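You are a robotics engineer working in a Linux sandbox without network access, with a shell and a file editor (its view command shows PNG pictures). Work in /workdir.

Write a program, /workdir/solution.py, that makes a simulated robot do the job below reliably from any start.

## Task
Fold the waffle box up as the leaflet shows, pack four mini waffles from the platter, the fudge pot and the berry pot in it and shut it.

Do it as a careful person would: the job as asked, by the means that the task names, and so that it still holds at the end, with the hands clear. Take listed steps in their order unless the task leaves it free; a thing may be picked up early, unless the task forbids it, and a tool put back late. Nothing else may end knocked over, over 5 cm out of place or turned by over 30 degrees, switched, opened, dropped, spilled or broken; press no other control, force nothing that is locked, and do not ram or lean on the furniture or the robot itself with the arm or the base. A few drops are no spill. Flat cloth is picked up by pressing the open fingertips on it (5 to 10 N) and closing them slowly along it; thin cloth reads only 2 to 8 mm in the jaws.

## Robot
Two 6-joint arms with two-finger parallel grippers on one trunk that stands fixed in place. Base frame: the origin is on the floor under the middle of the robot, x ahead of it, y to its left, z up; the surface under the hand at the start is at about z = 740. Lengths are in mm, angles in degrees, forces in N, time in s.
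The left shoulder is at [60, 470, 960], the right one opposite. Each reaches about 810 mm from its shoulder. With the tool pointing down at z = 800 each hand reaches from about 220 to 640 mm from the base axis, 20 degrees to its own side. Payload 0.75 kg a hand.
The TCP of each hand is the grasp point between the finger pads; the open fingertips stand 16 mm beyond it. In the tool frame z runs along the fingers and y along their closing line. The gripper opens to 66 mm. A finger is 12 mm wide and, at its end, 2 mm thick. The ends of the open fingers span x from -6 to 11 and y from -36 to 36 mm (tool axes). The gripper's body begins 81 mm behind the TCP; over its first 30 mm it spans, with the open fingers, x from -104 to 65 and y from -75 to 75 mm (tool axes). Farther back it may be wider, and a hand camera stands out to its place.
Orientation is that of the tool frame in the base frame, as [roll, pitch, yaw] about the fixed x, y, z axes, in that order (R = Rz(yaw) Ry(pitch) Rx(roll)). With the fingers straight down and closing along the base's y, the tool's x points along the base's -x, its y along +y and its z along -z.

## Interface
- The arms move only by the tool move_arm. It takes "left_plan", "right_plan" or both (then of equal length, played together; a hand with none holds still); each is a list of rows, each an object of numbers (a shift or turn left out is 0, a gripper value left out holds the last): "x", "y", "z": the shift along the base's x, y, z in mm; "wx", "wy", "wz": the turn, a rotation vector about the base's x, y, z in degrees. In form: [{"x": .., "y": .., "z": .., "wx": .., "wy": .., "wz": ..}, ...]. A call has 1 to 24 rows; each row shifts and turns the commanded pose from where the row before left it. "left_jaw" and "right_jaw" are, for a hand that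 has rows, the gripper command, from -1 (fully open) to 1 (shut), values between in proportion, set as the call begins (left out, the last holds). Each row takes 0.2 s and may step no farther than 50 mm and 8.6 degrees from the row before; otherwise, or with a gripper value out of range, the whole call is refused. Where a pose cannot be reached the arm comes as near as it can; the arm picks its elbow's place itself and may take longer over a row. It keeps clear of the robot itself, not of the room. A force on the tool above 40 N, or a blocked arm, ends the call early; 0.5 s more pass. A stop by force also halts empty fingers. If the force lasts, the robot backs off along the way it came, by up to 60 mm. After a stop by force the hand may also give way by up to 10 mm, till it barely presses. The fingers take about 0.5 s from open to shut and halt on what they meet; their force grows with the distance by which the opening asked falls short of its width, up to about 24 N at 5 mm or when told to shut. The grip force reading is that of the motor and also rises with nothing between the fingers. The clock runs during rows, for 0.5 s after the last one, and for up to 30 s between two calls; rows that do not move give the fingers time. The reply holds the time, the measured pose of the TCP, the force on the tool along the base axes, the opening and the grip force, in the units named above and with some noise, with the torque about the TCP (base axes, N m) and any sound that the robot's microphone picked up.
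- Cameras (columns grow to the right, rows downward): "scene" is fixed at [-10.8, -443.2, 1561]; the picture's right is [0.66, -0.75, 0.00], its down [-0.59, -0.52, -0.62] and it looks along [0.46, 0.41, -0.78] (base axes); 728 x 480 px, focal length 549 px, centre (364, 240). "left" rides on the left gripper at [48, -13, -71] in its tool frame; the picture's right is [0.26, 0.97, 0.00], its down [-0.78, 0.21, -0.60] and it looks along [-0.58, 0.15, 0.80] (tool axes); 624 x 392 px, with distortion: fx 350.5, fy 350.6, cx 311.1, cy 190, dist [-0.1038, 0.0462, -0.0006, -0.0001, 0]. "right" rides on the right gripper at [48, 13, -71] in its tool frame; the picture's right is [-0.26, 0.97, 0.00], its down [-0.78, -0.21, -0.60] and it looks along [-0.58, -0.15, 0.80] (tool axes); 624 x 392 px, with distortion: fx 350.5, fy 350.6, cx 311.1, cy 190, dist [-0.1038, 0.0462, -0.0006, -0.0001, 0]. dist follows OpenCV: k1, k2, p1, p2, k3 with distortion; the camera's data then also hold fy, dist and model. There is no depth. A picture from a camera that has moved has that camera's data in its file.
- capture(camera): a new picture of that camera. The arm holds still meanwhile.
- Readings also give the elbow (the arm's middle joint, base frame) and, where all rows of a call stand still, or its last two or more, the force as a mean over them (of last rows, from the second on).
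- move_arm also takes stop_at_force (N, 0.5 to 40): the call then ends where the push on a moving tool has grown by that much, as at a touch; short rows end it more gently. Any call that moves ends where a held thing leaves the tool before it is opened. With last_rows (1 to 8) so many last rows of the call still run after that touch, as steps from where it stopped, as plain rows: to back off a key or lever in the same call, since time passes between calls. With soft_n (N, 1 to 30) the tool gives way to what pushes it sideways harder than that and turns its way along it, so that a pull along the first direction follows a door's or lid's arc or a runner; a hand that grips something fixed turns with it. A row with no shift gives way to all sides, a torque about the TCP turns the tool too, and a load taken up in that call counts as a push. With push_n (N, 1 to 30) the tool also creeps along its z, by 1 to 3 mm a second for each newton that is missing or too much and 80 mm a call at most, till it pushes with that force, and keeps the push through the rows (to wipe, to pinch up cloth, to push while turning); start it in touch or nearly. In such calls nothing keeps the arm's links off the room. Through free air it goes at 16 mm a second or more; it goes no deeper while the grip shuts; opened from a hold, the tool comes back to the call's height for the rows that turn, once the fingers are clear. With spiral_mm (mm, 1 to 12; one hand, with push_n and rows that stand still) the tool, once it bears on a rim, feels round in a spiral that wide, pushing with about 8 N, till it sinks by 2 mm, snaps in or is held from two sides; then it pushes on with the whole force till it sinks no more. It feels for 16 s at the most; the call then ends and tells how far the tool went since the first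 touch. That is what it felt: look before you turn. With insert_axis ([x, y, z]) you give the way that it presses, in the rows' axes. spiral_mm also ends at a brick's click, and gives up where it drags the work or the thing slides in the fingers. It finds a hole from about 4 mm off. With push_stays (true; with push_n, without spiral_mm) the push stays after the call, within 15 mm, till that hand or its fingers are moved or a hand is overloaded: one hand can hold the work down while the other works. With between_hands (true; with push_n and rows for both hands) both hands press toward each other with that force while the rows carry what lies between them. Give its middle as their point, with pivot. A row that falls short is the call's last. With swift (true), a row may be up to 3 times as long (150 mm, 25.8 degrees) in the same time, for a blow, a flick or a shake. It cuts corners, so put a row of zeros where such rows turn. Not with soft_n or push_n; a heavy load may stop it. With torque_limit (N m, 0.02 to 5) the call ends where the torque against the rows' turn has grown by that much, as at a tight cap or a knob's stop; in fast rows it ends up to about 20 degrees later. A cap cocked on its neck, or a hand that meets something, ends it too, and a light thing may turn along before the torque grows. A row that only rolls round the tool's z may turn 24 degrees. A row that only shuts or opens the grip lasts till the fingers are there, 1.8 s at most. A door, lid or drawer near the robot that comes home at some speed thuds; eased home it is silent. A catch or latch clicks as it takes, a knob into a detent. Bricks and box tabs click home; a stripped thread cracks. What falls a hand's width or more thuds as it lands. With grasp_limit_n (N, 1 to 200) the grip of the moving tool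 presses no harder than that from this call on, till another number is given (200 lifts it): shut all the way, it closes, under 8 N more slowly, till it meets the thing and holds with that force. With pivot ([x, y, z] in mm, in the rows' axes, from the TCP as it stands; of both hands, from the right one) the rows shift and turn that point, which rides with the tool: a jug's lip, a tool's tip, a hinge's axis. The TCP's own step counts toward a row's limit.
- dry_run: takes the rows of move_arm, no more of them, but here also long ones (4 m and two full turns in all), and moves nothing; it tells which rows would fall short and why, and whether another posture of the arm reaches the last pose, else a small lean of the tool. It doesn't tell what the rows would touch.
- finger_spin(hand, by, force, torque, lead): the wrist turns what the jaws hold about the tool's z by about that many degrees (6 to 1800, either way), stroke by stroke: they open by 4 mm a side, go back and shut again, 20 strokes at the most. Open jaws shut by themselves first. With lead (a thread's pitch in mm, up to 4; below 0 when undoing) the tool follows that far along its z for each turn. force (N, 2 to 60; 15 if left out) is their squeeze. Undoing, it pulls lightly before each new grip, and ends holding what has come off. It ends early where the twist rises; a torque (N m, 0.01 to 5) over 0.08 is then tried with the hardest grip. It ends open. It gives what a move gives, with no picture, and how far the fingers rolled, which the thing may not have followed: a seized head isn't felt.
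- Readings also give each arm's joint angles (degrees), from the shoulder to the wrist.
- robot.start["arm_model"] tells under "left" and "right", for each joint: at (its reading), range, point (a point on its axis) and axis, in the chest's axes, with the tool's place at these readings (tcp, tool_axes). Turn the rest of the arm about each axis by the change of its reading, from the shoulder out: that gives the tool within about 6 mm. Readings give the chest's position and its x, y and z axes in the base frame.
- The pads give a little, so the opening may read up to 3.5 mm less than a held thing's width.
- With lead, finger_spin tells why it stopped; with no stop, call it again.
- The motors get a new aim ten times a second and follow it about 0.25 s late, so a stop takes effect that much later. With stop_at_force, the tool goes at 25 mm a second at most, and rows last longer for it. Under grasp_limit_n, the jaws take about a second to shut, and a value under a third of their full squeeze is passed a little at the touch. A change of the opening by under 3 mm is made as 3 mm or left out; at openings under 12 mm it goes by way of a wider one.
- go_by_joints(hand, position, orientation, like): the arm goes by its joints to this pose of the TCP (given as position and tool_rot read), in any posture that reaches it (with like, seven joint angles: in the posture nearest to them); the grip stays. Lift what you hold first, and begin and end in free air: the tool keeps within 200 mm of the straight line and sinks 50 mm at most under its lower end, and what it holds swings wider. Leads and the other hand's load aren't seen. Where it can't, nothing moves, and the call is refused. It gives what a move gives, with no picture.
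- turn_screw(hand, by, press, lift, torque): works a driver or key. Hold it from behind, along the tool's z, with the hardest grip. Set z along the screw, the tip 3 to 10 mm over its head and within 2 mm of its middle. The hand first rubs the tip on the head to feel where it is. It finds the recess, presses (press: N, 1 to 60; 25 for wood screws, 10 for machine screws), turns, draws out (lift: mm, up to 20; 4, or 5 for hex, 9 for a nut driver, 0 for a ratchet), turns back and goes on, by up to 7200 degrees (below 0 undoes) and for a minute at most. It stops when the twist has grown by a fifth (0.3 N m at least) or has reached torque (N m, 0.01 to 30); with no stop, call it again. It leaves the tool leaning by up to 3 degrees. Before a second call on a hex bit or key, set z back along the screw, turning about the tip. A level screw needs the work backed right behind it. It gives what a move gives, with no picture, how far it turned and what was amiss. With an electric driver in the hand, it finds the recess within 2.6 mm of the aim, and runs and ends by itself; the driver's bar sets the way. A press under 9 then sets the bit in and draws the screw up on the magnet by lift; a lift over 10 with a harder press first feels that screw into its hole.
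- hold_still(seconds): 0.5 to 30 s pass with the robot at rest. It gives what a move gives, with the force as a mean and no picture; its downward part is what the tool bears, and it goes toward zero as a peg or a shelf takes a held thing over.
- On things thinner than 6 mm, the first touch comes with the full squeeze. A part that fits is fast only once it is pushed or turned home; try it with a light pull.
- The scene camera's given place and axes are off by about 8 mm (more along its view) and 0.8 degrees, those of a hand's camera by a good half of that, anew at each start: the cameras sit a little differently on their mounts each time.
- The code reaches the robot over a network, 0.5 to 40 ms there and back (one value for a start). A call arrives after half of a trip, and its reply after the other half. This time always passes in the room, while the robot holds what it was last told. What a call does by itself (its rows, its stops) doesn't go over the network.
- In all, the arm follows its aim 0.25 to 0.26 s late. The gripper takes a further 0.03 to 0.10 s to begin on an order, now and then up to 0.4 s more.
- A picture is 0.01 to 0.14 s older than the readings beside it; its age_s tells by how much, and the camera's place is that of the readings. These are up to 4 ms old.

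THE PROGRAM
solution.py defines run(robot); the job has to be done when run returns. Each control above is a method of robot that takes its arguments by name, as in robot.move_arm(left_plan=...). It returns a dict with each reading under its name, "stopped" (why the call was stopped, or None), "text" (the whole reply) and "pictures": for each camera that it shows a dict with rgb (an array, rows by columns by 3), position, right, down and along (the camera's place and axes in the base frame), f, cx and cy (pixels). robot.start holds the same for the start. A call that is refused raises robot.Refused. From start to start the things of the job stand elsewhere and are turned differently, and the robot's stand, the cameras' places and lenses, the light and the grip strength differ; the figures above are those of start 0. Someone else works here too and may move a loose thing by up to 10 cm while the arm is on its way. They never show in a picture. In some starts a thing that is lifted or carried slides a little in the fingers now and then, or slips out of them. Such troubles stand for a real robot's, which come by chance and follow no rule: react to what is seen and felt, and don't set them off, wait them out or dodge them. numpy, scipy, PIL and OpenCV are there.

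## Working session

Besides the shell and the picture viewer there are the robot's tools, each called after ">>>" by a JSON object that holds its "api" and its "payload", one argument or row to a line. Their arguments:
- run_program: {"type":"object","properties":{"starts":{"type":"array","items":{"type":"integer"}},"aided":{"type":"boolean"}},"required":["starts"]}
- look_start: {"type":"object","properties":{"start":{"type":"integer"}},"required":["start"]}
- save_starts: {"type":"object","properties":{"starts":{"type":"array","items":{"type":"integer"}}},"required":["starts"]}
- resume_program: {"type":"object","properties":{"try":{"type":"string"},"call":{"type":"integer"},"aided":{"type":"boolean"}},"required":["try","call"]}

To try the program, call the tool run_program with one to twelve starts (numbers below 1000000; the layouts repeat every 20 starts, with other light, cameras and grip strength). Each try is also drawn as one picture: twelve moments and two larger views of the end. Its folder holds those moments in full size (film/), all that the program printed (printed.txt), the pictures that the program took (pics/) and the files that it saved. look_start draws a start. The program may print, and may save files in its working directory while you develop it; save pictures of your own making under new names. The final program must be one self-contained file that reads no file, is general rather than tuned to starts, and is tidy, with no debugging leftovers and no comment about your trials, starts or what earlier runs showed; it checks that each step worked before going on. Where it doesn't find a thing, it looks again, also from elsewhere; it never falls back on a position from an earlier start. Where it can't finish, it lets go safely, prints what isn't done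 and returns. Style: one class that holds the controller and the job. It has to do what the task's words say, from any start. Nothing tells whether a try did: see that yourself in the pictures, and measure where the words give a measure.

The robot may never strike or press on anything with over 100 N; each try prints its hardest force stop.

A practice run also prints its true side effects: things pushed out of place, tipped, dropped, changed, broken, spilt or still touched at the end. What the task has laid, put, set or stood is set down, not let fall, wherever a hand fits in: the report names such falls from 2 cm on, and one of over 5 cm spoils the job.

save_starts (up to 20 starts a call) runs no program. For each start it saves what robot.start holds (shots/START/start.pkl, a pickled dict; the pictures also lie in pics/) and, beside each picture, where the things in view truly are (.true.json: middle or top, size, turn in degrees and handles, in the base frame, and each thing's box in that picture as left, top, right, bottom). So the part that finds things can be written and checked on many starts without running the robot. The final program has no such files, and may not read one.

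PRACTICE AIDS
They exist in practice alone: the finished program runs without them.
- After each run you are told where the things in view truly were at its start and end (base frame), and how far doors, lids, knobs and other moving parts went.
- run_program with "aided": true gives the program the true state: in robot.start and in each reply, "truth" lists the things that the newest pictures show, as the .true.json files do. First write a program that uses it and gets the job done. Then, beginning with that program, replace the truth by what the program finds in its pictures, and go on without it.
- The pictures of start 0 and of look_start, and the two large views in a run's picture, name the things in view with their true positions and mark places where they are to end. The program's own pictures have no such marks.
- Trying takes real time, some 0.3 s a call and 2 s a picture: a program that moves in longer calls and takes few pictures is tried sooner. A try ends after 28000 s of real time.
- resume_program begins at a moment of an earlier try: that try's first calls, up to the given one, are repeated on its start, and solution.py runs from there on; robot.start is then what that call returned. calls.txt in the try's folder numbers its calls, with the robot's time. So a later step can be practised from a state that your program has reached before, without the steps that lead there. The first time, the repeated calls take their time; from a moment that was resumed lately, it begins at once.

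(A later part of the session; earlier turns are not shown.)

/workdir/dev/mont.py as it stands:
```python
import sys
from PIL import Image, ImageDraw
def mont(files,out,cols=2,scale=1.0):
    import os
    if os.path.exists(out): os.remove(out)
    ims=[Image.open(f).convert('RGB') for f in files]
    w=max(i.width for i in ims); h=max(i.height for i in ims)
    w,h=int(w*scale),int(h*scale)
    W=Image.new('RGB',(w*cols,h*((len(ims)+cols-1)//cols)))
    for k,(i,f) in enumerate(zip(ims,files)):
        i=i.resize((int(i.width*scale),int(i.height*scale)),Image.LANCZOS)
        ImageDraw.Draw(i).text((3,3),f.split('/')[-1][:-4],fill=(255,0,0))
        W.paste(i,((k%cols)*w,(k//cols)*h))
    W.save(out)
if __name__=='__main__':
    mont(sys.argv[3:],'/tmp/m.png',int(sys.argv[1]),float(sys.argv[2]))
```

```bash
cd /workdir; cat src/f_fold.py src/h_run.py dev/hooks.py dev/build.py
```

```text
    # -------------------------------------------------------------------- moving the box

    def drag_blank(self, goal):
        """Slide the open blank over the table under the fingertips of both hands."""
        grips = {LEFT: (vec(-30, 190, 0), -45, 10), RIGHT: (vec(-30, -110, 0), 50, 25)}

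        def poses(frame, height):
            return {hand: [placed((place + height * Z, leaning(azimuth - frame[2], tilt),
                                   vec(7, 0, 16)), frame)]
                    for hand, (place, azimuth, tilt) in grips.items()}

        for _ in range(4):
            if self.is_at(goal, 10, 3):
                return
            for hand, (place, azimuth, tilt) in grips.items():
                self.swing(hand, (place + 80 * Z, leaning(azimuth - self.box[2], tilt), TIP), gap=SHUT)
            self.look()
            start, end = self.box, self.box + 1.1 * (goal - self.box)
            self.follow(poses(start, 12))
            self.follow(poses(start, 4), speed=4)
            self.follow(poses(start, 4), pushes=dict.fromkeys(HANDS, -10 * Z), rows=3)
            pulls = {hand: 4.5 * unit(poses(end, 4)[hand][0][0] - poses(start, 4)[hand][0][0]) - 10 * Z
                     for hand in HANDS}
            self.follow(poses(start, 4), pushes=pulls, rows=2)
            way = [poses(frame, 4) for frame in steps(start, end, 4)]
            self.follow({hand: [step[hand][0] for step in way] for hand in HANDS}, speed=10)
            self.follow(poses(end, 4), pushes=dict.fromkeys(HANDS, 0 * Z), rows=2)
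            self.follow(poses(end, 80), gaps=dict.fromkeys(HANDS, OPEN))
            self.state[BOX] = goal
            self.park(RIGHT)
            self.look(LEFT)
        raise RuntimeError("the blank does not come to its place")

    def carry(self, hand, pose, start, goal):
        """Slide the box over the table by a wall that the hand holds."""
        self.follow({hand: [placed(pose, frame) for frame in steps(start, goal, 5)]},
                    speed=12, spin=3, pushes={hand: 0 * Z})
        self.state[BOX] += goal - start

    def clamp(self, hand, thickness=2):
        """Shut the jaws on card and make sure that it is between them."""
        self.move(hand, gap=SHUT, grip=FULL_GRIP, rows=5)
        self.check_hold(hand, thickness)

    def check_hold(self, hand, thickness=2):
        if not 0.5 * thickness < self.gap(hand) < thickness + 3:
            raise RuntimeError(f"the {hand} hand does not hold the card")

    def hold_floor(self):
        """Press the box's floor onto the table with the left hand's open fingers."""
        def pose(height):
            return vec(0, 58, height), leaning(-90, 37, 180), vec(-6, 0, 16)

        self.approach(LEFT, pose(68), OPEN)
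        self.move(LEFT, pose(11))
        self.move(LEFT, pose(3), speed=4)
        self.move(LEFT, push=-20 * Z, rows=4)

    def lift_off(self, hand, height=70):
        self.move(hand, push=0 * Z, rows=2)
        self.shift(hand, height * Z)

    def hold_tray(self):
        """Take the finished front wall in the right hand."""
        self.approach(RIGHT, tray_pose(95), 40)
        self.tray_frame = self.box
        self.move(RIGHT, tray_pose(25))
        self.settle(RIGHT)
        self.clamp(RIGHT, 8.4)

    def move_tray(self, goal):
        """Slide the held tray to a place and press it onto the table there."""
        for _ in range(2):
            if not self.is_at(goal, 8, 4):
                self.move(RIGHT, push=0 * Z, rows=2)
                start, self.tray_frame = self.tray_frame, self.tray_frame + goal - self.box
                self.carry(RIGHT, tray_pose(25.5), start, self.tray_frame)
                self.look(LEFT, scans=self.lid_scans())
        self.move(RIGHT, tray_pose(25), frame=self.tray_frame, push=-11 * Z, rows=4)

    def lid_scans(self):
        return {"back wall": (0, 70)} if self.folds["back wall"] > 0 else {}

    def release_tray(self):
        self.move(RIGHT, push=0 * Z, rows=2)
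        self.move(RIGHT, gap=32, rows=3)
        self.move(RIGHT, tray_pose(100), frame=self.tray_frame)
        self.tray_frame = None

    # --------------------------------------------------------------------------- folding

    def pinch_up(self, hand, panel, hinge, out, length):
        """Give a flat panel a first crease, as it is too thin to be taken hold of.

        One fingertip presses the card down inside the hinge while the other one, squeezed
        against the panel's edge, lifts it."""
        flat, level = self.folds[panel] < 6, -2.6
        inside = min(9, 59.5 - length) if flat else 6
        tilt = 25 if flat else 38

        def pose(height, angle, gap):
            return pinch_pose(hinge, out, inside, height, angle, gap)

        self.move(hand, pose(9, level, OPEN), gap=OPEN)
        self.settle(hand)
        self.move(hand, pose(3, level, OPEN), speed=3)
        self.move(hand, push=-18 * Z, rows=4)
        span = inside + length * cos(self.folds[panel])
        self.move(hand, pose(3, level, span), gap=span - 8, grip=10 if flat else 14, rows=5)
        span = self.gap(hand)
        self.move(hand, *[pose(3, angle, span) for angle in steps(level, tilt, 8)], spin=2.5)
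        if not flat:
            self.wait(8)
        span = min(OPEN, self.gap(hand) + 5)
        self.move(hand, pose(3, tilt - 4, span), pose(3, tilt - 8, span), pose(4, tilt - 8, span),
                  gap=span, grip=FULL_GRIP, push=0 * Z, spin=4)
        self.move(hand, *[pose(7, angle, OPEN) for angle in np.linspace(tilt - 8, 0, 4)],
                  pose(45, 0, OPEN), gap=OPEN, spin=5)
        self.folds[panel] += 10
        self.look(hand, scans={panel: (0, 60)})

    def take_side(self, hinge, out, angle):
        """Close the upright jaws on a side that stands at `angle`, which sets it upright."""
        bite = 19

        def pose(span, gap):
            slope, radius = atan(bite, span), WALL - np.hypot(bite, span)
            return pinch_pose(hinge, out, HALF_CARD * sin(slope) - radius * cos(slope),
                              3 + radius * sin(slope), 0, gap)

        span = bite * cos(angle) / sin(angle)
        if span > 10:
            self.move(LEFT, backed(pose(span, OPEN), 45), backed(pose(span, OPEN), 5), gap=OPEN)
            self.settle(LEFT)
            self.move(LEFT, pose(span, span + 8), gap=span + 8, push=-3 * Z, rows=4)
            for span in np.linspace(span, 10.5, int(span / 7) + 1):
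                self.move(LEFT, pose(span, span + 3), gap=span + 3, rows=2)
        else:
            self.move(LEFT, backed(pose(span, span + 3), 45), gap=34)
            self.move(LEFT, pose(span, span + 3))
            self.settle(LEFT)
        self.move(LEFT, wall_pose(hinge, out, 90, WALL - bite), gap=SHUT, grip=FULL_GRIP, rows=3)
        self.clamp(LEFT)

    def fold_side(self, sx):
        """Crease a side, take it, and bend it so far in that it springs back to upright."""
        panel, out, hinge = f"{SIDES[sx]} side", sx * X, vec(sx * SIDE_HINGE, 70, 0)

        def pose(angle, radius=33):
            return wall_pose(hinge, out, angle, radius)

        self.approach(LEFT, pinch_pose(hinge, out, 6, 75, 0, OPEN), OPEN, {panel: (0, 95)})
        for _ in range(6):
            if self.folds[panel] < 29:
                self.pinch_up(LEFT, panel, hinge, out, WALL)
        for _ in range(3):
            if 29 <= self.folds[panel] < 84:
                self.take_side(hinge, out, self.folds[panel])
                self.carry(LEFT, pose(90), self.box, FOR_FRONT if sx > 0 else FOR_SIDES)
                self.move(LEFT, *map(pose, steps(90, 145, 7)), push=-5 * Z, spin=4)
                self.check_hold(LEFT)
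                self.wait(30)
                self.move(LEFT, *map(pose, steps(145, 90, 7)), push=0 * Z, spin=5)
                self.move(LEFT, gap=30, rows=3)
                self.move(LEFT, pose(90, 95), gap=OPEN)
                self.folds[panel] = 86
                self.look(LEFT, scans={panel: (20, 100)})
        if self.folds[panel] < 80:
            raise RuntimeError(f"the {panel} does not stand")

    def fold_ear(self, hand, sx, sy):
        """Take an ear from above and turn it so far in that it springs back to square."""
        panel = f"{SIDES[sx]} {ENDS[sy]} ear"

        def pose(angle, height=33):
            return ear_pose(sx, sy, angle, height)

        self.approach(hand, pose(-6, 100), 44, {panel: (-30, 95)})
        start = self.folds[panel]
        if start > 60:
            return
        self.move(hand, pose(start, 70), pose(start))
        self.settle(hand)
        self.clamp(hand)
        self.move(hand, *map(pose, steps(start, 147, 12)))
        self.check_hold(hand)
        self.wait(30)
        self.move(hand, *map(pose, steps(147, 88, 4)), spin=7)
        self.move(hand, gap=22, rows=3)
        self.move(hand, pose(88, 100))
        self.folds[panel] = 87

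    def fold_sides(self):
        self.drag_blank(FOR_SIDES)
        for sx in SIDES:
            self.fold_side(sx)

    def fold_front_ears(self):
        self.hold_floor()
        for sx in (1, -1):
            self.fold_ear(RIGHT, sx, -1)

    def raise_front(self):
        """Crease the top of the front wall, then lift the wall by the card beyond that crease."""
        hinge = -147.6 * Y

        def lifting(wall, top, tilt):
            return profile_pose(on_front_flap(wall, top, 32), 90 + tilt, -33)

        self.approach(RIGHT, pinch_pose(hinge, -Y, 6, 75, 0, OPEN), OPEN, {"wall top": (0, 60)})
        for _ in range(5):
            if self.folds["wall top"] < 20:
                self.pinch_up(RIGHT, "wall top", hinge, -Y, WALL_TOP + INNER_WALL)
        if self.folds["wall top"] < 16:
            raise RuntimeError("the inner wall does not lift off the table")
        self.move(RIGHT, *[profile_pose(vec(0, y, z), 90 + tilt, -33)
                           for y, z, tilt in ((-200, 60, 15), (-213, 45, 35), (-210, 14, 45))])
        self.move(RIGHT, profile_pose(vec(0, -185, 9), 135, -33), speed=8)
        for wall, top, tilt in ((0, 42, 45), (20, 44, 45), (45, 44, 45), (70, 44, 42),
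                                (89, 44, 35), (90, 65, 30), (90, 85, 22), (90, 100, 15)):
            self.move(RIGHT, lifting(wall, top, tilt), speed=6,
                      push=(1.5 if wall < 80 else 3.5) * heading(90 - wall - top))
        self.wait(15)
        self.move(RIGHT, *[lifting(wall, top, 30) for wall, top in ((85, 85), (75, 70), (60, 60), (45, 55))],
                  push=0 * Z, speed=8)
        self.move(RIGHT, profile_pose(vec(0, -75, 116), 115, 33), profile_pose(vec(0, -145, 116), 115, 33))
        self.folds.update({"front wall": 52, "wall top": 56, "inner wall": 11})
        self.look(RIGHT, scans={"front wall": (0, 90), "wall top": (20, 90)})

    def roll_inner_wall(self):
        """Roll the inner wall over the ears, squeeze it home and click its tabs into the floor."""
        def inner(place, tilt, gap):
            return profile_pose(place, 90 + tilt, gap / 2)

        def outer(y, z, gap):
            return profile_pose(vec(0, y, z), 90, -gap / 2)

        self.move(RIGHT, inner(vec(0, -145, 116), 25, OPEN), inner(vec(0, -140, 82), 25, OPEN), gap=OPEN)
        for wall, top in ((60, 55), (88, 65), (90, 92)):
            self.move(RIGHT, inner(on_front_flap(wall, top, 45), 25, OPEN), speed=6,
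                      push=(1.5 if wall < 80 else 3) * heading(90 - wall - top))
        gap = 51
        self.move(RIGHT, inner(vec(0, -51, 52), 10, gap), gap=gap, rows=4, spin=4)
        for dip in (12, 24, 36, 46, 55, 63, 69):
            place = vec(0, -89.9, 52.4) + (40 + dip / 30) * heading(-dip) + HALF_CARD * heading(90 - dip)
            self.move(RIGHT, inner(place, max(0, 10 - dip / 3), place[1] + 98.5), gap=gap,
                      push=-5 * Z, rows=3, spin=4)
            self.settle(RIGHT, 2, 1)
            gap = place[1] + 98.5
        self.move(RIGHT, outer(-98.5, 10, gap), gap=gap, rows=3)
        self.settle(RIGHT, 1.5, 2)
        self.sounds.clear()
        self.move(RIGHT, outer(-98.2, 10, 10), gap=SHUT, grip=FULL_GRIP, push=0 * Z, rows=3)
        self.move(RIGHT, rows=20)
        for grip in (12, 8, 5, 3, 2):
            self.move(RIGHT, gap=SHUT, grip=grip, rows=8)
        self.move(RIGHT, outer(-98.2, 8, 10), push=-8 * Z, rows=5)
        self.move(RIGHT, gap=33, rows=10)
        self.move(RIGHT, outer(-108, 20, 33), outer(-108, 80, 33), push=0 * Z, grip=FULL_GRIP)

        def on_top(height):
            return vec(0, -92, height), leaning(90, 0), vec(3.5, 0, 16)

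        self.move(RIGHT, on_top(75), on_top(62), gap=OPEN)
        self.settle(RIGHT)
        self.move(RIGHT, on_top(57), speed=3)
        self.move(RIGHT, on_top(55), push=-15 * Z, rows=5)
        self.lift_off(RIGHT, 45)
        if "click" not in self.sounds:
            raise RuntimeError("the tabs did not click")
        self.folds.update({"front wall": 89, "wall top": 90, "inner wall": 89})
        self.lift_off(LEFT, 90)

    def fold_back_ears(self):
        self.hold_tray()
        self.move(RIGHT, push=-12 * Z, rows=4)
        for sx in SIDES:
            self.fold_ear(LEFT, sx, 1)

    def raise_back_wall(self):
        """Tip the tray so that the flap comes off the table, and raise wall and lid by it."""
        self.swing(LEFT, profile_pose(vec(0, 380, 200), 60), gap=OPEN)
        self.move_tray(FOR_BACK)
        self.swing(LEFT, backed(flap_pose(11.5, 0, 14, 20), 80), gap=OPEN)
        self.move(RIGHT, push=0 * Z, rows=2)
        self.move(RIGHT, tray_pose(25, 15), frame=self.tray_frame, spin=2.5)
        self.move(LEFT, flap_pose(11.5, 0, 14, 20))
        self.settle(LEFT)
        self.clamp(LEFT)
        tilts = (10, 5, 0)
        self.follow({LEFT: [placed(flap_pose(rise, 0, tilt), self.box) for rise, tilt in zip((20, 28, 36), tilts)],
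                     RIGHT: [placed(tray_pose(25, tilt), self.tray_frame) for tilt in tilts]}, spin=3)
        self.move(RIGHT, push=-10 * Z, rows=4)
        self.move(LEFT, *[flap_pose(rise, 0) for rise in steps(36, 97, 8)], spin=5)
        self.check_hold(LEFT)
        self.wait(30)
        self.move(LEFT, *[flap_pose(rise, 0) for rise in steps(97, 40, 6)], spin=5)
        self.move(LEFT, gap=OPEN, rows=3)
        self.move(LEFT, backed(flap_pose(38, 0), 80))
        self.folds["back wall"] = 35
        self.look(LEFT, scans={"back wall": (0, 70), "lid": (-15, 15)})

    def lid_rise(self):
        """The slope of the line from the back hinge to the wings' middle."""
        wall = self.folds["back wall"]
        end = WALL * heading(wall) + 147 * heading(wall + self.folds["lid"])
        return atan(end[2], end[1])

    def fold_wing(self, sx):
        """Take a wing in the air and roll it so far in that it springs back to square."""
        panel = f"{SIDES[sx]} wing"
        self.approach(LEFT, backed(wing_pose(sx, self.lid_rise(), 0), 85), OPEN,
                      {"back wall": (10, 70), panel: (-20, 100)})
        rise, start = self.lid_rise(), self.folds[panel]
        held = min(rise, 33) if sx > 0 else rise
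        self.move(LEFT, backed(wing_pose(sx, rise, start), 70), wing_pose(sx, rise, start))
        self.settle(LEFT)
        self.clamp(LEFT)
        for low, high in ((start, 90), (90, 130), (130, 156)):
            self.move(LEFT, *[wing_pose(sx, held, fold) for fold in steps(low, high, 6)])
        self.check_hold(LEFT)
        self.wait(30)
        self.move(LEFT, *[wing_pose(sx, held, fold) for fold in steps(156, 92, 6)])
        self.move(LEFT, wing_pose(sx, rise, 92), gap=25, rows=3)
        self.move(LEFT, backed(wing_pose(sx, rise, 92), 80))
        self.folds[panel] = 89
        self.swing(LEFT, profile_pose(vec(0, 380, 260), 50), gap=OPEN)
        self.look(LEFT, scans={"back wall": (10, 70), panel: (0, 100), "flap": (-30, 30)})

    def fold_wings(self):
        self.fold_wing(-1)
        self.move_tray(FOR_FLAP)
        self.fold_wing(1)

    def fold_flap(self):
        rise, start = self.lid_rise(), self.folds["flap"]
        self.move(LEFT, backed(flap_pose(rise, start), 70), flap_pose(rise, start))
        self.settle(LEFT)
        self.clamp(LEFT)
        self.move(LEFT, *[flap_pose(45, fold) for fold in np.linspace(0, 105, 11)], spin=5)
        self.check_hold(LEFT)
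        self.wait(15)
        self.move(LEFT, *[flap_pose(45, fold) for fold in steps(105, 62, 5)])
        self.move(LEFT, flap_pose(42, 62), gap=25, rows=3)
        self.move(LEFT, backed(flap_pose(42, 62), 80))
        self.folds["flap"] = 61
        self.park(LEFT)
        self.look(scans={"back wall": (10, 70), "flap": (0, 90)})

    # --------------------------------------------------------------------------- the job

    def begin(self):
        for hand in HANDS:
            self.take_over(hand, self.joints_at(hand, PARKED[hand], BASE))

    def plan(self):
        return [("finding the blank", self.calibrate),
                ("folding the sides up", self.fold_sides),
                ("folding the front ears in", self.fold_front_ears),
                ("raising the front wall", self.raise_front),
                ("rolling the inner wall over", self.roll_inner_wall),
                ("folding the back ears in", self.fold_back_ears),
                ("raising the back wall", self.raise_back_wall),
                ("folding the wings in", self.fold_wings),
                ("folding the flap in", self.fold_flap)]

    def attempt(self, step):
        step()
        return True




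# ======================================================================= development hooks
import pickle, os, traceback, zlib
np.set_printoptions(precision=1, suppress=True, linewidth=200)
TRUE_NAME = {'near side':'left side','far side':'right side','near front ear':'left front ear','far front ear':'right front ear','near back ear':'left back ear','far back ear':'right back ear','near wing':'left lid wing','far wing':'right lid wing','flap':'lid flap'}
SHORT = {'near side':'N','far side':'F','near front ear':'Nfe','far front ear':'Ffe','near back ear':'Nbe','far back ear':'Fbe','near wing':'Nw','far wing':'Fw','flap':'flap','front wall':'fw','wall top':'top','inner wall':'in','back wall':'bw','lid':'lid'}
class Spy:
    def __init__(c, robot): c._r=robot; c.n=0; c.Refused=robot.Refused; c.start=robot.start; c.truth={}; c.raw=None; c.t=0; c.things=[]
    def __getattr__(c, k):
        f=getattr(c._r,k)
        def g(**kw):
            c.n+=1
            try: r=f(**kw)
            except c.Refused as e: log('REFUSED',k,str(e)[:150]); raise
            c.t=r.get('t',c.t)
            if k=='capture':
                c.raw=r['pictures'][kw['camera']]; c.things=r.get('truth') or []
                for t in c.things: c.truth[t['name'].replace('waffle box ','')]=t
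            if r.get('stopped'): log(f'  #{c.n} STOP',r['stopped'][:95])
            if r.get('heard'): log(f'  #{c.n} HEARD',r['heard'])
            return r
        return g
def log(*a):
    with open('log.txt','a') as f: print(*a,file=f)
class Dev(WaffleBoxJob):
    def picture(self, name):
        p=super().picture(name); r=self.robot
        rec={k:v for k,v in vars(p).items() if k!='tone'}; rec.update(n=r.n,palette=self.palettes[name],gap=None if name==SCENE else self.gap(name),truth=r.things)
        self.shots.append(rec); return p
    def versus(self):
        T=self.robot.truth; b=T.get('waffle box'); out=''
        if b: out+='d(%.1f %.1f %.1f|%d)'%(*(self.box-[*b['centre'][:2],b['yaw']]),b['tilt'])
        for n,s in SHORT.items():
            t=T.get(TRUE_NAME.get(n,n),{}).get('now'); e=self.state[FOLD[n]]
            if t is not None and (abs(t-self.told.get(n,0))>2.5 or abs(t-e)>4): out+=f' {s}={t:.0f}/{e:.0f}'; self.told[n]=t
        return out
    def fit_box(self,*a):
        r=super().fit_box(*a); self.fits.append('%d:%d'%r[1:]); return r
    def look(self,*hands,scans=None):
        self.robot.truth={}; self.shots=[]; self.fits=[]; before=(self.state.copy(),dict(self.folds))
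        try: return super().look(*hands,scans=scans)
        finally:
            log(f'  #{self.robot.n} t{self.robot.t:.0f} look {"".join(h[0] for h in hands)} (%.0f %.0f %.0f)'%tuple(self.box),self.versus(),*self.fits)
            with open('looks.pkl','ab') as f: pickle.dump(dict(n=self.robot.n,shots=self.shots,before=before,scans=scans,state=self.state,truth=self.robot.truth),f)
    def peek(self,tag=''):
        self.robot.truth={}; self.robot.capture(camera=SCENE); T=self.robot.truth; b=T.get('waffle box')
        log(f'  #{self.robot.n} peek',tag,b and (b['centre'][:2],b['yaw'],b['tilt']),' '.join(f"{s}={T[TRUE_NAME.get(n,n)]['now']:.0f}" for n,s in SHORT.items() if abs(T.get(TRUE_NAME.get(n,n),{}).get('now',0))>2))
    def calibrate(self):
        self.shots=[]
        try: super().calibrate()
        finally:
            log('  cal',self.versus(),self.error(LEFT),self.error(RIGHT),self.state[ERRORS[SCENE]])
            pickle.dump(self.shots,open(f'cal{self.robot.n}.pkl','wb'))
    def check_hold(self,hand,thickness=2):
        log(f'  #{self.robot.n} hold {hand[0]} gap',self.gap(hand),'lag',turn(-self.box[2]*Z)@self.lag(hand)); super().check_hold(hand,thickness)
    def mark(self,i):
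        pickle.dump(({k:v for k,v in vars(self).items() if k not in('robot','shots','reply')},{k:v for k,v in self.reply.items() if k!='pictures'},self.robot.n),open(f'mark{i}.pkl','wb'))
def run(robot):
    job=Dev(Spy(robot)); job.told={}; job.shots=[]; first=0
    if RESUME:
        first=RESUME[1]; d,job.reply,job.robot.n=pickle.load(open(f'/workdir/runs/{RESUME[0]}/mark{first}.pkl','rb')); vars(job).update(d)
    else: job.begin()
    plan=job.plan()
    for i in range(first,min(len(plan),LAST+1)):
        job.mark(i); log(f'== {i} #{job.robot.n} t{job.robot.t:.0f}',plan[i][0])
        try:
            if not job.attempt(plan[i][1]): print('GAVE UP',i,plan[i][0]); log('GAVE UP'); break
        except Exception as e:
            log(traceback.format_exc()[-900:]); print('FAILED',i,plan[i][0],repr(e)); break
    else: job.mark(i+1); log(f'== {i+1} #{job.robot.n} end'); print('done')
    job.peek('end')
"""build.py final | dev [LAST] [RUN STAGE]"""
import sys,glob
a=sys.argv[1:]
src=''.join(open(f).read() for f in sorted(glob.glob('/workdir/src/[a-h]_*.py')))
if a[0]=='final': src+=open('/workdir/src/z_main.py').read()
else:
    res=(a[2],int(a[3])) if len(a)>2 else None
    src+=f'RESUME={res!r}; LAST={int(a[1]) if len(a)>1 else 99}\n'+open('/workdir/dev/hooks.py').read()
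    if res:
        import pickle; print('resume call',pickle.load(open(f'/workdir/runs/{res[0]}/mark{res[1]}.pkl','rb'))[2])
compile(src,'solution.py','exec'); open('/workdir/solution.py','w').write(src); print(src.count('\n'),'lines')
```

```bash
cd /workdir; python3 dev/build.py dev 8
```

```text
1271 lines
```

>>> {"api": "run_program", "payload": {
  "starts": [3],
  "aided": true
}}

```text
start 3: the program ran to its end; ended at 187 s after 120 calls; force stops 0; side effects: wx box left side is still touched; picture: runs/084_start3/film.png
truly, at the start (base frame, mm): waffle box middle [473.0, 55.0, 741.0], turned -14.0 degrees; mini waffle middle [399.0, -221.0, 758.0], turned -96.0 degrees; waffle box inside top [473.0, 56.0, 743.0], turned -14.0 degrees; mini waffle middle [387.0, -305.0, 758.0], turned -101.0 degrees; mini waffle middle [472.0, -317.0, 758.0], turned -95.0 degrees; mini waffle middle [484.0, -234.0, 758.0], turned -100.0 degrees; fudge pot middle [569.0, -246.0, 764.0], turned -89.0 degrees; berry pot middle [557.0, -329.0, 764.0], turned -109.0 degrees; waffle box left side middle [359.0, 84.0, 741.0], turned to 0.0 degrees (shut 90.0, open 0.0); waffle box left front ear middle [329.0, -35.0, 741.0], turned to -0.0 degrees (shut 90.0, open 0.0); platter middle [477.0, -275.0, 744.0], turned -98.0 degrees; waffle box front wall middle [442.0, -64.0, 741.0], turned to -0.0 degrees (shut 90.0, open 0.0); waffle box wall top middle [435.0, -92.0, 741.0], turned to -0.0 degrees (shut 90.0, open 0.0); waffle box inner wall middle [428.0, -119.0, 741.0], turned to 0.0 degrees (shut 90.0, open 0.0); waffle box left back ear middle [389.0, 202.0, 741.0], turned to 0.0 degrees (shut 90.0, open 0.0); waffle box back wall middle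 [503.0, 173.0, 741.0], turned to -0.0 degrees (shut 90.0, open 0.0)
truly, at the end (base frame, mm): waffle box middle [418.0, 63.0, 741.0], turned -1.0 degrees; mini waffle middle [399.0, -221.0, 758.0], turned -96.0 degrees; waffle box inside top [418.0, 65.0, 743.0], turned -1.0 degrees; mini waffle middle [387.0, -305.0, 758.0], turned -101.0 degrees; mini waffle middle [472.0, -317.0, 758.0], turned -95.0 degrees; mini waffle middle [484.0, -234.0, 758.0], turned -100.0 degrees; fudge pot middle [569.0, -246.0, 764.0], turned -89.0 degrees; berry pot middle [557.0, -329.0, 764.0], turned -109.0 degrees; waffle box left back ear middle [320.0, 188.0, 765.0], turned to 0.1 degrees (shut 90.0, open 0.0); waffle box left side middle [317.0, 66.0, 765.0], turned to 67.7 degrees (shut 90.0, open 0.0); waffle box back wall middle [421.0, 186.0, 741.0], turned to 0.0 degrees (shut 90.0, open 0.0); waffle box left lid wing middle [317.0, 309.0, 742.0], turned to 0.2 degrees (shut 90.0, open 0.0); waffle box left front ear middle [314.0, -56.0, 765.0], turned to 0.0 degrees (shut 90.0, open 0.0); waffle box lid middle [424.0, 303.0, 742.0], turned to -0.0 degrees (shut 90.0, open 0.0); waffle box front wall middle [415.0, -59.0, 742.0], turned to 0.1 degrees (shut 90.0, open 0.0); waffle box right back ear middle [538.0, 182.0, 742.0], turned to 0.1 degrees (shut 90.0, open 0.0)
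truly, parts that move: waffle box left side turns from 90 (shut) to 0 (open) degrees: 0 at the start, 0 to 67.7 on the way, 67.7 at the end; waffle box left front ear turns from 90 (shut) to 0 (open) degrees: -0 at the start, -0 to 0.1 on the way, 0 at the end; waffle box front wall turns from 90 (shut) to 0 (open) degrees: -0 at the start, -0 to 0.4 on the way, 0.1 at the end; waffle box wall top turns from 90 (shut) to 0 (open) degrees: -0 at the start, -0 to 0.1 on the way, 0.1 at the end; waffle box inner wall turns from 90 (shut) to 0 (open) degrees: 0 at the start, 0 to 0 on the way, 0 at the end; waffle box left back ear turns from 90 (shut) to 0 (open) degrees: 0 at the start, 0 to 0.1 on the way, 0.1 at the end; waffle box back wall turns from 90 (shut) to 0 (open) degrees: -0 at the start, -0.1 to 0.4 on the way, 0 at the end; waffle box left lid wing turns from 90 (shut) to 0 (open) degrees: 0 at the start, 0 to 0.2 on the way, 0.2 at the end
FAILED 1 folding the sides up RuntimeError('the left hand does not hold the card')
```

```bash
cd /workdir; cat runs/084_start3/log.txt; ls runs/084_start3 runs/084_start3/pics; tail -20 runs/084_start3/calls.txt | cut -c1-200
```

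```text
== 0 #2 t4 finding the blank
  cal d(-0.5 0.7 -0.1|0) [-0.1  0.9  0.1 -0.  -0.3 -0.4  0.2  0.3  0.8 -0.2 -2.9 -2.9  4.4 -1.1 -0.3 -0.1  0.1] [ 0.1 -1.   0.2  0.3 -0.3 -0.8  0.4 -0.1  2.8  0.2 -2.1 -1.4  1.3  0.2  0.3 -0.3 -0.1] [-0.5  0.2 -3.7  0.3  0.3 -0.3]
== 1 #35 t65 folding the sides up
  #38 t72 look  (473 56 -14) d(-0.4 0.7 -0.1|0) 240:4
  #48 t86 look l (391 73 -4) d(-0.1 1.0 0.1|0) 284:9
  #51 t91 look  (391 73 -4) d(-0.1 0.9 0.1|0) 181:4
  #61 t102 look l (386 75 -1) d(0.0 0.4 0.6|0) 248:5
  #64 t105 look l (386 76 -1) d(-0.1 0.5 0.5|0) 236:5
  #76 t120 look l (388 74 -1) d(-0.4 0.7 -0.3|0) N=10/9 213:7
  #90 t146 look l (396 70 -1) d(0.3 0.9 -0.1|0) N=23/22 219:7
  #104 t172 look l (404 67 -1) d(0.5 0.7 -0.0|0) N=31/31 245:4
  #115 STOP stopped in row 2 (left hand): the held thing left the tool; the commanded pose is now the measu
  #119 hold l gap 6.4 lag [ 1.2  1.2 -0.6]
n fold_sides
    self.fold_side(sx)
    ~~~~~~~~~~~~~~^^^^
  File "solution.py", line 985, in fold_side
    self.take_side(hinge, out, self.folds[panel])
    ~~~~~~~~~~~~~~^^^^^^^^^^^^^^^^^^^^^^^^^^^^^^^
  File "solution.py", line 970, in take_side
    self.clamp(LEFT)
    ~~~~~~~~~~^^^^^^
  File "solution.py", line 870, in clamp
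    self.check_hold(hand, thickness)
    ~~~~~~~~~~~~~~~^^^^^^^^^^^^^^^^^
  File "solution.py", line 1255, in check_hold
    log(f'  #{self.robot.n} hold {hand[0]} gap',self.gap(hand),'lag',turn(-self.box[2]*Z)@self.lag(hand)); super().check_hold(hand,thickness)
                                                                                                           ~~~~~~~~~~~~~~~~~~^^^^^^^^^^^^^^^^
  File "solution.py", line 874, in check_hold
    raise RuntimeError(f"the {hand} hand does not hold the card")
RuntimeError: the left hand does not hold the card

  #120 peek end ([418.0, 63.0], -1.0, 0) N=68
runs/084_start3:
cal35.pkl
calls.txt
film
film.png
log.txt
looks.pkl
mark0.pkl
mark1.pkl
pics
printed.txt
solution.py

runs/084_start3/pics:
000_left.json
000_left.png
000_right.json
000_right.png
000_scene.json
000_scene.png
003_scene.json
003_scene.png
007_left.json
007_left.png
010_left.json
010_left.png
012_left.json
012_left.png
015_left.json
015_left.png
017_left.json
017_left.png
021_left.json
021_left.png
023_left.json
023_left.png
027_right.json
027_right.png
030_right.json
030_right.png
032_right.json
032_right.png
035_right.json
035_right.png
037_right.json
037_right.png
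040_right.json
040_right.png
042_right.json
042_right.png
048_scene.json
048_scene.png
059_scene.json
059_scene.png
060_left.json
060_left.png
064_scene.json
064_scene.png
075_scene.json
075_scene.png
076_left.json
076_left.png
078_scene.json
078_scene.png
079_left.json
079_left.png
092_scene.json
092_scene.png
093_left.json
093_left.png
109_scene.json
109_scene.png
110_left.json
110_left.png
125_scene.json
125_scene.png
126_left.json
126_left.png
143_scene.json
143_scene.png
101 169.8 s move_arm
102 172.1 s move_arm
103 172.2 s capture
104 172.2 s capture
105 173.7 s move_arm
106 174.4 s move_arm
107 175.2 s move_arm
108 175.9 s move_arm
109 176.6 s move_arm
110 177.9 s move_arm
111 178.9 s move_arm
112 179.8 s move_arm
113 180.7 s move_arm
114 181.7 s move_arm
115 182.6 s move_arm
116 183.3 s go_by_joints
117 184.1 s go_by_joints
118 185.3 s move_arm
119 186.8 s move_arm
120 186.8 s capture
```

```bash
cd /workdir; cat dev/exp.py | cut -c1-220; cat runs/047_start3/solution.py | cut -c1-220
```

```text
from ctl import *
PIV={'left side':(-91.7,0),'right side':(91.7,0),'front wall':(0,-96.7),'back wall':(0,96.7)}
SHORT={'left side':'N','right side':'F','left front ear':'Nfe','right front ear':'Ffe','left back ear':'Nbe','right back ear':'Fbe','front wall':'fw','wall top':'top','inner wall':'in','back wall':'bw','lid':'lid','lid f
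class Exp(Ctl):
    def look(s,tag='',cams=('scene',),quiet=False):
        T={}
        for c in cams:
            s.cap(c); T.update({t['name'].replace('waffle box ',''):t for t in s.log[-1][3]})
        A=[];B=[]
        for n,p in PIV.items():
            if n in T: A.append(p); B.append(T[n]['pivot'][:2])
        b=T.get('waffle box')
        if b:
            A.append((1.2,0)); B.append(b['centre'][:2]); A=np.array(A,float); B=np.array(B,float); a=A-A.mean(0); c=B-B.mean(0)
            y0=np.radians(b['yaw']); w=1e4
            yaw=np.arctan2((a[:,0]*c[:,1]-a[:,1]*c[:,0]).sum()+w*.3*np.sin(y0),(a*c).sum()+w*.3*np.cos(y0))
            o=B.mean(0)-Rz(np.degrees(yaw))[:2,:2]@A.mean(0); s.seen=(o[0],o[1],np.degrees(yaw))
        s.ang={SHORT[n]:t['now'] for n,t in s.truth.items() if n in SHORT}
        if not quiet: print(' ',tag,b and '(%.1f,%.1f,%.1f|%d)'%(*s.seen,b['tilt']),' '.join(f"{SHORT[n]}={t['now']:.0f}" for n,t in T.items() if n in SHORT and abs(t['now'])>1.5))
    def sync(s,tag='',**kw): s.look(tag,**kw); s.pose=s.seen
    def jaw(s,h,gap,limit=200,**kw): s.move(**{h:(None,None),h+'_jaw':1-gap/33},grasp_limit_n=limit,quiet=True,**kw)
    def gap(s,h): return s.r[h+'_finger_gap']
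    def rep(s,h,tag='',cams=None):
        p,R=s.now(h); g=s.gap(h)
        I=lambda v:','.join('%.0f'%x for x in v)
        print(tag,h[0],*[I(s.Bx(p+R@[1.5,k*g/2,16])) for k in (1,-1)[:1+(g>5)]],'F',I(Rz(-s.pose[2])@s.force(h)),'g',g,'%.0f'%s.r[h+'_finger_force'],end='')
        if cams is None: print()
        else: s.look('',cams)
    def up(s,h,z=60): s.move(**{h:(s.goal(h)[0]+[0,0,z],None)},quiet=True)
    def drag(s,target,N=10):
        R={'left':point(-45,10,0),'right':point(50,25,0)}; a={'left':(-30,190),'right':(-30,-110)}
        at={h:np.array([7.,0,16]) for h in HANDS}; s.at.update(at)
        P=lambda z: {h:tip(s.W(*a[h],z),R[h],x=7) for h in HANDS}
        s.jmove(**P(50),left_jaw=1,right_jaw=1); s.move(**P(12)); s.move(**P(4),v=4)
        s.move(**P(4),F={h:(0,0,-N) for h in HANDS},rows=3)
        p0=np.array(s.pose); A=P(4); way=[]
        for f in np.linspace(0,1,5)[1:]:
            s.pose=p0+(np.array(target)-p0)*f; way.append(P(4))
        F={h:unit(way[-1][h][0]-A[h][0])*0.45*N+[0,0,-N] for h in HANDS}
        s.move(**A,F=F,rows=2)
        s.move(**{h:[w[h] for w in way] for h in HANDS},v=10)
        s.rep('left'); s.rep('right')
        s.move(**P(4),F={h:(0,0,0) for h in HANDS},rows=2); s.move(**P(70))
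        s.sync('dragged')
    def pinchpose(s,h,o,out,d,z,a,gap=66,flip=False):
        """inner tip d inside hinge point o (box xy); out: azimuth of the flat panel; a: outer finger raised"""
        B=Rz(s.pose[2]); u=Rz(out)@[1,0,0]; ax=np.cross(u,[0,0,1]); sg=-1 if flip else 1
        R=B@rv(ax*a)@axes([0,0,-1],u*sg)
        return tip(s.W(o[0]-d*u[0],o[1]-d*u[1],z),R,y=-sg*gap/2,x=1.5)
    def press(s,h,N,at=None,rows=4):
        if at is not None: s.at[h]=np.array(at,float)
        s.move(**{h:(None,None)},F={h:(0,0,-N)},rows=rows)
    def hold(s,h,x,y,R,N=20,gap=66,z=3):
        c=[np.array([a,b,16]) for a in (-6,8.5) for b in (-gap/2-2,gap/2+2)]
        k=np.array([(R@v)[2] for v in c]); at=np.mean([v for v,u in zip(c,k) if u<k.min()+.1],0)
        P=lambda dz:(s.W(x,y,z+dz)-R@at,R)
        s.jmove(**{h:P(65),h+'_jaw':1-gap/33}); s.move(**{h:P(8)}); s.move(**{h:P(0)},v=4); s.press(h,N,at=at)
    def V(s,*v): return Rz(s.pose[2])@np.array(v,float)
    def raise_panel(s,h,o,out,L,flip,tag='',cams=None,tilts=(24,38),d0=9,T=0):
        sg=-1 if flip else 1
        P=lambda dd,z,a,g:s.pinchpose(h,o,out,dd,z,a,g,flip)
        def at(g): s.at[h]=np.array([1.5,-sg*g/2,16])
        g=min(66,L+d0+6); a0=-np.degrees(3/g)
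        s.jmove(**{h:P(d0,70,a0,g),h+'_jaw':1-g/33}); s.move(**{h:P(d0,10,a0,g)}); s.settle(h); G=g
        for c,A in enumerate(tilts):
            dd=d0 if c==0 else 6; g=G
            at(g); s.move(**{h:P(dd,3,a0,g)},v=3); s.press(h,18)
            g=dd+L-(0 if c==0 else 1); at(g); s.move(**{h:P(dd,3,a0,g),h+'_jaw':1-(g-8)/33},grasp_limit_n=10 if c==0 else 14,rows=5)
            g=s.gap(h); at(g); cams and s.rep(h,f'{tag} sq{c}')
            s.move(**{h:[P(dd,3,a,g) for a in np.linspace(a0,A,9)[1:]]},w=2.5); s.rep(h,f'{tag} tilt{c}',cams)
            if T: s.robot.hold_still(seconds=T)
            g=min(66,s.gap(h)+5); s.move(**{h:[P(dd,3,A-4,g),P(dd,3,A-8,g),P(dd,4,A-8,g)],h+'_jaw':1-g/33},F={h:(0,0,0)},grasp_limit_n=200,w=4)
            g=G; at(g); s.move(**{h:[P(dd,6,a,g) for a in np.linspace(A-8,0,4)],h+'_jaw':1-g/33},w=5)
            if cams: s.sync(f'{tag} back{c}',cams=cams)
    def rise(s,h,o,out,L,flip,th,tag='',cams=None):
        P=lambda dd,z,a,g:s.pinchpose(h,o,out,dd,z,a,g,flip)
        e=L*np.sin(np.radians(th)); g=L*np.cos(np.radians(th))+2
        s.move(**{h:P(2,3.5,0,s.gap(h))}); s.at[h]=np.array([1.5,0,16])
        s.move(**{h:P(1,3.5,0,g+1),h+'_jaw':1-(g+1)/33},F={h:(0,0,-3)},rows=3)
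        for g in np.linspace(g,0,7)[1:]:
            a=np.arctan2(e,g); r=L-np.hypot(e,g)
            s.move(**{h:P(-r*np.cos(a)+1.5*np.sin(a),3+r*np.sin(a),0,g+3),h+'_jaw':1-(g+3*(g>0))/33},rows=2); s.rep(h,f'{tag} rise',cams)
        return r
    def bendpose(s,o,out,flip,th,r):
        B=Rz(s.pose[2]); u=Rz(out)@[1,0,0]; ax=np.cross(u,[0,0,1]); R=B@rv(ax*(th-90))@axes([0,0,-1],u*(-1 if flip else 1))
        return s.W(o[0],o[1],1.5)-R@np.array([1.5,0,16+r]),R
    def carry(s,h,o,out,flip,r,target):
        p0=np.array(s.pose); way=[]
        for f in np.linspace(0,1,6)[1:]:
            s.pose=p0+(np.array(target)-p0)*f; way.append(s.bendpose(o,out,flip,90,r+.5))
        s.move(**{h:way},v=12,w=3,F={h:(0,0,0)})
    def bend(s,h,o,out,flip,r,A,T,tag='',cams=None):
        B=lambda a,r=r:s.bendpose(o,out,flip,a,r)
        s.move(**{h:[B(a) for a in np.linspace(90,A,8)[1:]]},w=4,F={h:(0,0,-5)}); s.rep(h,tag+' bent',cams)
        for t in (T/2,T/2): s.robot.hold_still(seconds=t)
        s.move(**{h:[B(a) for a in np.linspace(A,.6*A+3,8)[1:]]},w=5,F={h:(0,0,0)})
        s.move(**{h:B(.6*A+3),h+'_jaw':1-25/33},rows=3); s.move(**{h:B(.6*A+3,90)})
        if cams: s.sync(tag+' rest',cams=cams)
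    def unhold(s,h,z=70):
        s.move(**{h:(None,None)},F={h:(0,0,0)},rows=2); s.up(h,z)
    def park(s,h): s.jmove(**{h:((330,-SG[h]*330,930),D)})
    def ear(s,h,sx,sy,A=137,T=30,tag='',cams=None,lean=12,z=20,r=42,g=17):
        def P(a,z=z,g=g,back=0,k=1):
            ln=lean*np.clip(a/90,0,1)*k; a=np.radians(a); u=np.array([-sx*np.sin(a),sy*np.cos(a),0]); n=np.array([-sx*np.cos(a),-sy*np.sin(a),0])
            b=min(a,np.radians(122)); ub=np.array([-sx*np.sin(b),sy*np.cos(b),0])
            R=Rz(s.pose[2])@rv(np.cross([0,0,-1],n)*ln)@np.c_[ub,np.cross([0,0,-1],ub),[0,0,-1]]
            at=np.array([1.5,-np.sign(R[:,1]@s.V(*n))*g/2,16]); s.at[h]=at
            p=np.array([sx*94,sy*93.2,z])+u*r-n*(1.5+back)
            return s.W(*p)-R@at,R
        def F(a,f): a=np.radians(a); return s.V(-sx*np.cos(a),-sy*np.sin(a),0)*f
        s.jmove(**{h:P(0,100,30,15),h+'_jaw':1-30/33}); s.move(**{h:P(0,z,30,15)}); s.move(**{h:P(0,z,g,6),h+'_jaw':1-g/33},rows=2)
        for a0,a1 in ((0,45),(45,90),(90,A)):
            s.move(**{h:[P(a) for a in np.linspace(a0,a1,4)]},v=8,F={h:F(a1,a1/70)}); s.rep(h,f'{tag} {a1}',cams)
        s.robot.hold_still(seconds=T)
        s.move(**{h:[P(a) for a in np.linspace(A,85,5)[1:]]},v=10,F={h:(0,0,0)}); s.move(**{h:P(85,z,34,14),h+'_jaw':1-34/33},rows=2); s.move(**{h:P(85,100,34,14)})
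        if cams: s.sync(tag+' rest',cams=cams)
    def forkpose(s,h,o,out,flip,th,r,t,g,zo=0):
        """outer fingertip on the outer face of a panel standing at th, r from the hinge; tool tilted t inward"""
        B=Rz(s.pose[2]); u=Rz(out)@[1,0,0]; ax=np.cross(u,[0,0,1]); sg=-1 if flip else 1; R=B@rv(ax*t)@axes([0,0,-1],u*sg)
        Q=rv(ax*th); n=Q@[0,0,-1]; p=np.array([o[0],o[1],1.5+zo])+Q@u*r+n*1.5
        s.at[h]=np.array([1.5,sg*g/2,16]); s.n=-B@n
        return s.W(*p)-R@s.at[h],R
    def overbend(s,h,o,out,flip,r,A,T,tag='',cams=None,t=40,g=12,f=4):
        B=lambda a,r=r:s.bendpose(o,out,flip,a,r); K=lambda a,t=t,g=g:s.forkpose(h,o,out,flip,a,r,t,g)
        s.move(**{h:[B(a) for a in np.linspace(90,90+t,6)[1:]]},w=5,F={h:(0,0,-5)}); s.rep(h,tag+' bent',cams)
        s.move(**{h:K(92+t),h+'_jaw':1-g/33},rows=2,F={h:s.n*f})
        s.move(**{h:[K(a) for a in np.linspace(92+t,A,4)[1:]]},v=5,F={h:s.n*f}); s.rep(h,tag+' over',cams); s.settle(h); s.rep(h,tag+' over',cams)
        s.robot.hold_still(seconds=T)
        s.move(**{h:[K(a,min(t,a-90)) for a in np.linspace(A,.6*A,8)[1:]]},w=5,F={h:(0,0,0)})
        s.move(**{h:B(.6*A),h+'_jaw':1-25/33},rows=3); s.move(**{h:B(.6*A,90)})
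        if cams: s.sync(tag+' rest',cams=cams)
    def clamp(s,h,o,out,flip,r,th=90,g=30):
        B=lambda r:s.bendpose(o,out,flip,th,r); s.at[h]=np.array([1.5,0,16])
        s.jmove(**{h:B(100),h+'_jaw':1-g/33}); s.move(**{h:B(r)}); s.settle(h); s.move(**{h:B(r),h+'_jaw':1},rows=4)
    def unclamp(s,h,g=25):
        s.move(**{h:(None,None),h+'_jaw':1-g/33},rows=3,F={h:(0,0,0)}); p,R=s.goal(h); s.move(**{h:(p-R[:,2]*70,R)})
    def earpose(s,sx,sy,a,z,r=40,flip=1,lean=0):
        a=np.radians(a); u=np.array([-sx*np.sin(a),sy*np.cos(a),0])
        R=Rz(s.pose[2])@rv(np.cross([0,0,-1],u)*lean)@np.c_[flip*u,np.cross([0,0,-1],flip*u),[0,0,-1]]
        return s.W(*(np.array([sx*91.7,sy*93.2,z])+u*r))-R@np.array([1.5,0,16]),R
    def ear2(s,h,sx,sy,A=145,T=30,a0=0,z=33,flip=1,tag='',cams=None):
        P=lambda a,z=z:s.earpose(sx,sy,a,z,flip=flip); s.at[h]=np.array([1.5,0,16])
        s.jmove(**{h:P(a0,100),h+'_jaw':1-36/33}); s.move(**{h:P(a0)}); s.settle(h); s.move(**{h:P(a0),h+'_jaw':1},rows=4); s.rep(h,'clamp',cams)
        for b0,b1 in ((a0,90),(90,A)):
            s.move(**{h:[P(a) for a in np.linspace(b0,b1,7)]},w=6); s.rep(h,f'{tag} {b1}',cams)
        s.robot.hold_still(seconds=T)
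        s.move(**{h:[P(a) for a in np.linspace(A,.6*A,5)[1:]]},w=7); s.move(**{h:P(.6*A),h+'_jaw':1-22/33},rows=3); s.move(**{h:P(.6*A,100)})
        if cams: s.sync(tag+' rest',cams=cams)
    def corner(s,al): a=np.radians(al); return np.array([-96.7-57.5*np.cos(a),1.5+57.5*np.sin(a)])
    def rollpose(s,h,y,z,t,g,X=0):
        R=s.pt(90,t,0)@Rz(90); R=R if R[0,0]*s.goal(h)[1][0,0]>0 else R@Rz(180)
        at=np.array([1.5,-np.sign((s.V(0,1,1))@R[:,1])*(g/2),16]); s.at[h]=at
        return s.W(X,y,z)-R@at,R
    def panelR(s,out,flip,a,lean=0):
        u=Rz(out)@[1,0,0]; ax=np.cross(u,[0,0,1]); sg=-1 if flip else 1
        return Rz(s.pose[2])@rv(ax*a)@rv(u*lean)@axes([0,0,-1],u*sg)
    def bp(s,o,out,flip,th,r,lean=0,dz=0):
        u=Rz(out)@[1,0,0]; ax=np.cross(u,[0,0,1]); R=s.panelR(out,flip,th-90,lean)
        return s.W(*(np.array([o[0],o[1],1.5+dz])+rv(ax*th)@u*r))-R@np.array([1.5,0,16]),R
    def scoop(s,h,o,out,L,flip,th0,tau,tag='',cams=None,zt=3.5,lean=0):
        u=Rz(out)@[1,0,0]; ax=np.cross(u,[0,0,1]); sg=-1 if flip else 1; R=s.panelR(out,flip,-tau,lean)
        t=np.radians(tau); dv=-np.sin(t)*u-[0,0,np.cos(t)]; c=-np.cos(t)*u+[0,0,np.sin(t)]; extra=14
        zt+=7*np.sin(np.radians(abs(lean)))+extra/2*np.sin(t)
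        E=lambda th:np.array([o[0],o[1],1.5])+rv(ax*th)@(u*L-[0,0,1.5])
        eng=(E(th0)[2]-zt)/np.cos(t); G=lambda th:(3+eng*np.cos(np.radians(th+tau)))/np.sin(np.radians(th+tau))
        g=G(th0)+extra; s.at[h]=np.array([1.5,0,16]); Z=np.array([0,0,1.])
        P=lambda th,off=0*Z:(s.W(*(E(th)+dv*eng+c*G(th)/2+off))-R@s.at[h],R)
        s.move(**{h:[(s.goal(h)[0]+[0,0,25],None),P(th0,-dv*35)],h+'_jaw':1-g/33})
        s.move(**{h:P(th0,-dv*5)}); s.settle(h); s.move(**{h:P(th0)},v=3); s.rep(h,tag+' under',cams)
        s.move(**{h:P(th0),h+'_jaw':1},rows=2); s.rep(h,tag+' wedge',cams)
        s.move(**{h:[P(a) for a in np.linspace(th0,90-tau,5)[1:]]}); r=L-eng; s.rep(h,f'{tag} shut r={r:.0f}',cams)
        return r
    def slide(s,h,P,target):
        p0=np.array(s.pose); way=[]
        for f in np.linspace(0,1,6)[1:]:
            s.pose=p0+(np.array(target)-p0)*f; way.append(P())
        s.move(**{h:way},v=12,w=3,F={h:(0,0,0)})
    def dry(s,**T):
        rows={}
        for h,ps in T.items():
            cur=s.cmd[h]; rows[h+'_plan']=[]
            for p,R in ps:
                rows[h+'_plan'].append(dict(zip(('x','y','z','wx','wy','wz'),map(float,np.r_[p-cur[0],logR(R@cur[1].T)])))); cur=(p,R)
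        try: return s.robot.dry_run(**rows)['text']
        except s.robot.Refused as e: return 'REF '+str(e)
    def yz(s,y,z,phi,X=0,flip=1,lean=0,at=(1.5,0,16)):
        """tool point 'at' on (X,y,z); tool comes from direction phi (0=+Y, 90=above); closing line in the YZ plane"""
        a=np.radians(phi); d=np.array([0,np.cos(a),np.sin(a)]); n=np.array([0,-np.sin(a),np.cos(a)])
        R=Rz(s.pose[2])@rv(n*lean)@axes(-d,n*flip)
        return s.W(X,y,z)-R@np.array(at,float),R
    @staticmethod
    def chain(b,l,f,r):
        e=lambda a:np.array([np.cos(np.radians(a)),np.sin(np.radians(a))])
        return np.array([96.7,1.5])+51.1*e(b)+183.2*e(b+l)+r*e(b+l+f)
    def tray(s,z,g=0):
        p=np.array([0,-98.2,0])+Rx(g)@[0,4.9,z]
        return tip(s.W(*p),Rz(s.pose[2])@Rx(g)@point(90,0,90),x=1.5)
    def wingpose(s,sx,th,b,flip,psi=25,back=0,r=30,S=198):
        b=np.radians(b); th=np.radians(th); psi=np.radians(psi)
        e=np.array([0,np.cos(b),np.sin(b)]); n=np.array([0,-np.sin(b),np.cos(b)]); u=np.array([sx*np.cos(th),0,0])+np.sin(th)*n
        d=np.cos(psi)*e+np.sin(psi)*u; R=Rz(s.pose[2])@axes(-d,flip*np.cross(e,u))
        return s.W(*(np.array([sx*87.3,96.7,1.5])+S*e+r*u+back*d))-R@np.array([1.5,0,16]),R
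import sys; sys.path.insert(0,'/workdir/dev')
from exp import *
def run(robot):
    d=Exp(robot,'/workdir/marks/a037.pkl'); cams=['left','scene']
    h='left'; d.sync('',cams=cams)
    for o,out,flip in (((-91.7,70),180,True),((91.7,70),0,False)):
        d.clamp(h,o,out,flip,33,83); d.rep(h,'clamp',cams)
        if out==0: d.carry(h,o,out,flip,33,(358,50,-8))
        d.bend(h,o,out,flip,33,145,30,'',cams)
    d.mark('a')
    d.hold('left',0,50,d.pt(-90,35,0),20); cams=['right','scene']; d.sync('',cams=cams)
    d.ear2('right',1,-1,a0=-8,flip=1,cams=cams); d.ear2('right',-1,-1,a0=-8,flip=-1,cams=cams)
    d.mark('b')
```

```bash
cd /workdir; python3 dev/mont.py 2 1 runs/084_start3/pics/126_left.png runs/084_start3/pics/143_scene.png; ls runs/084_start3/film
```

```text
00_0s.png
01_17s.png
02_40s.png
03_57s.png
04_72s.png
05_85s.png
06_102s.png
07_111s.png
08_126s.png
09_146s.png
10_172s.png
11_187s.png
```

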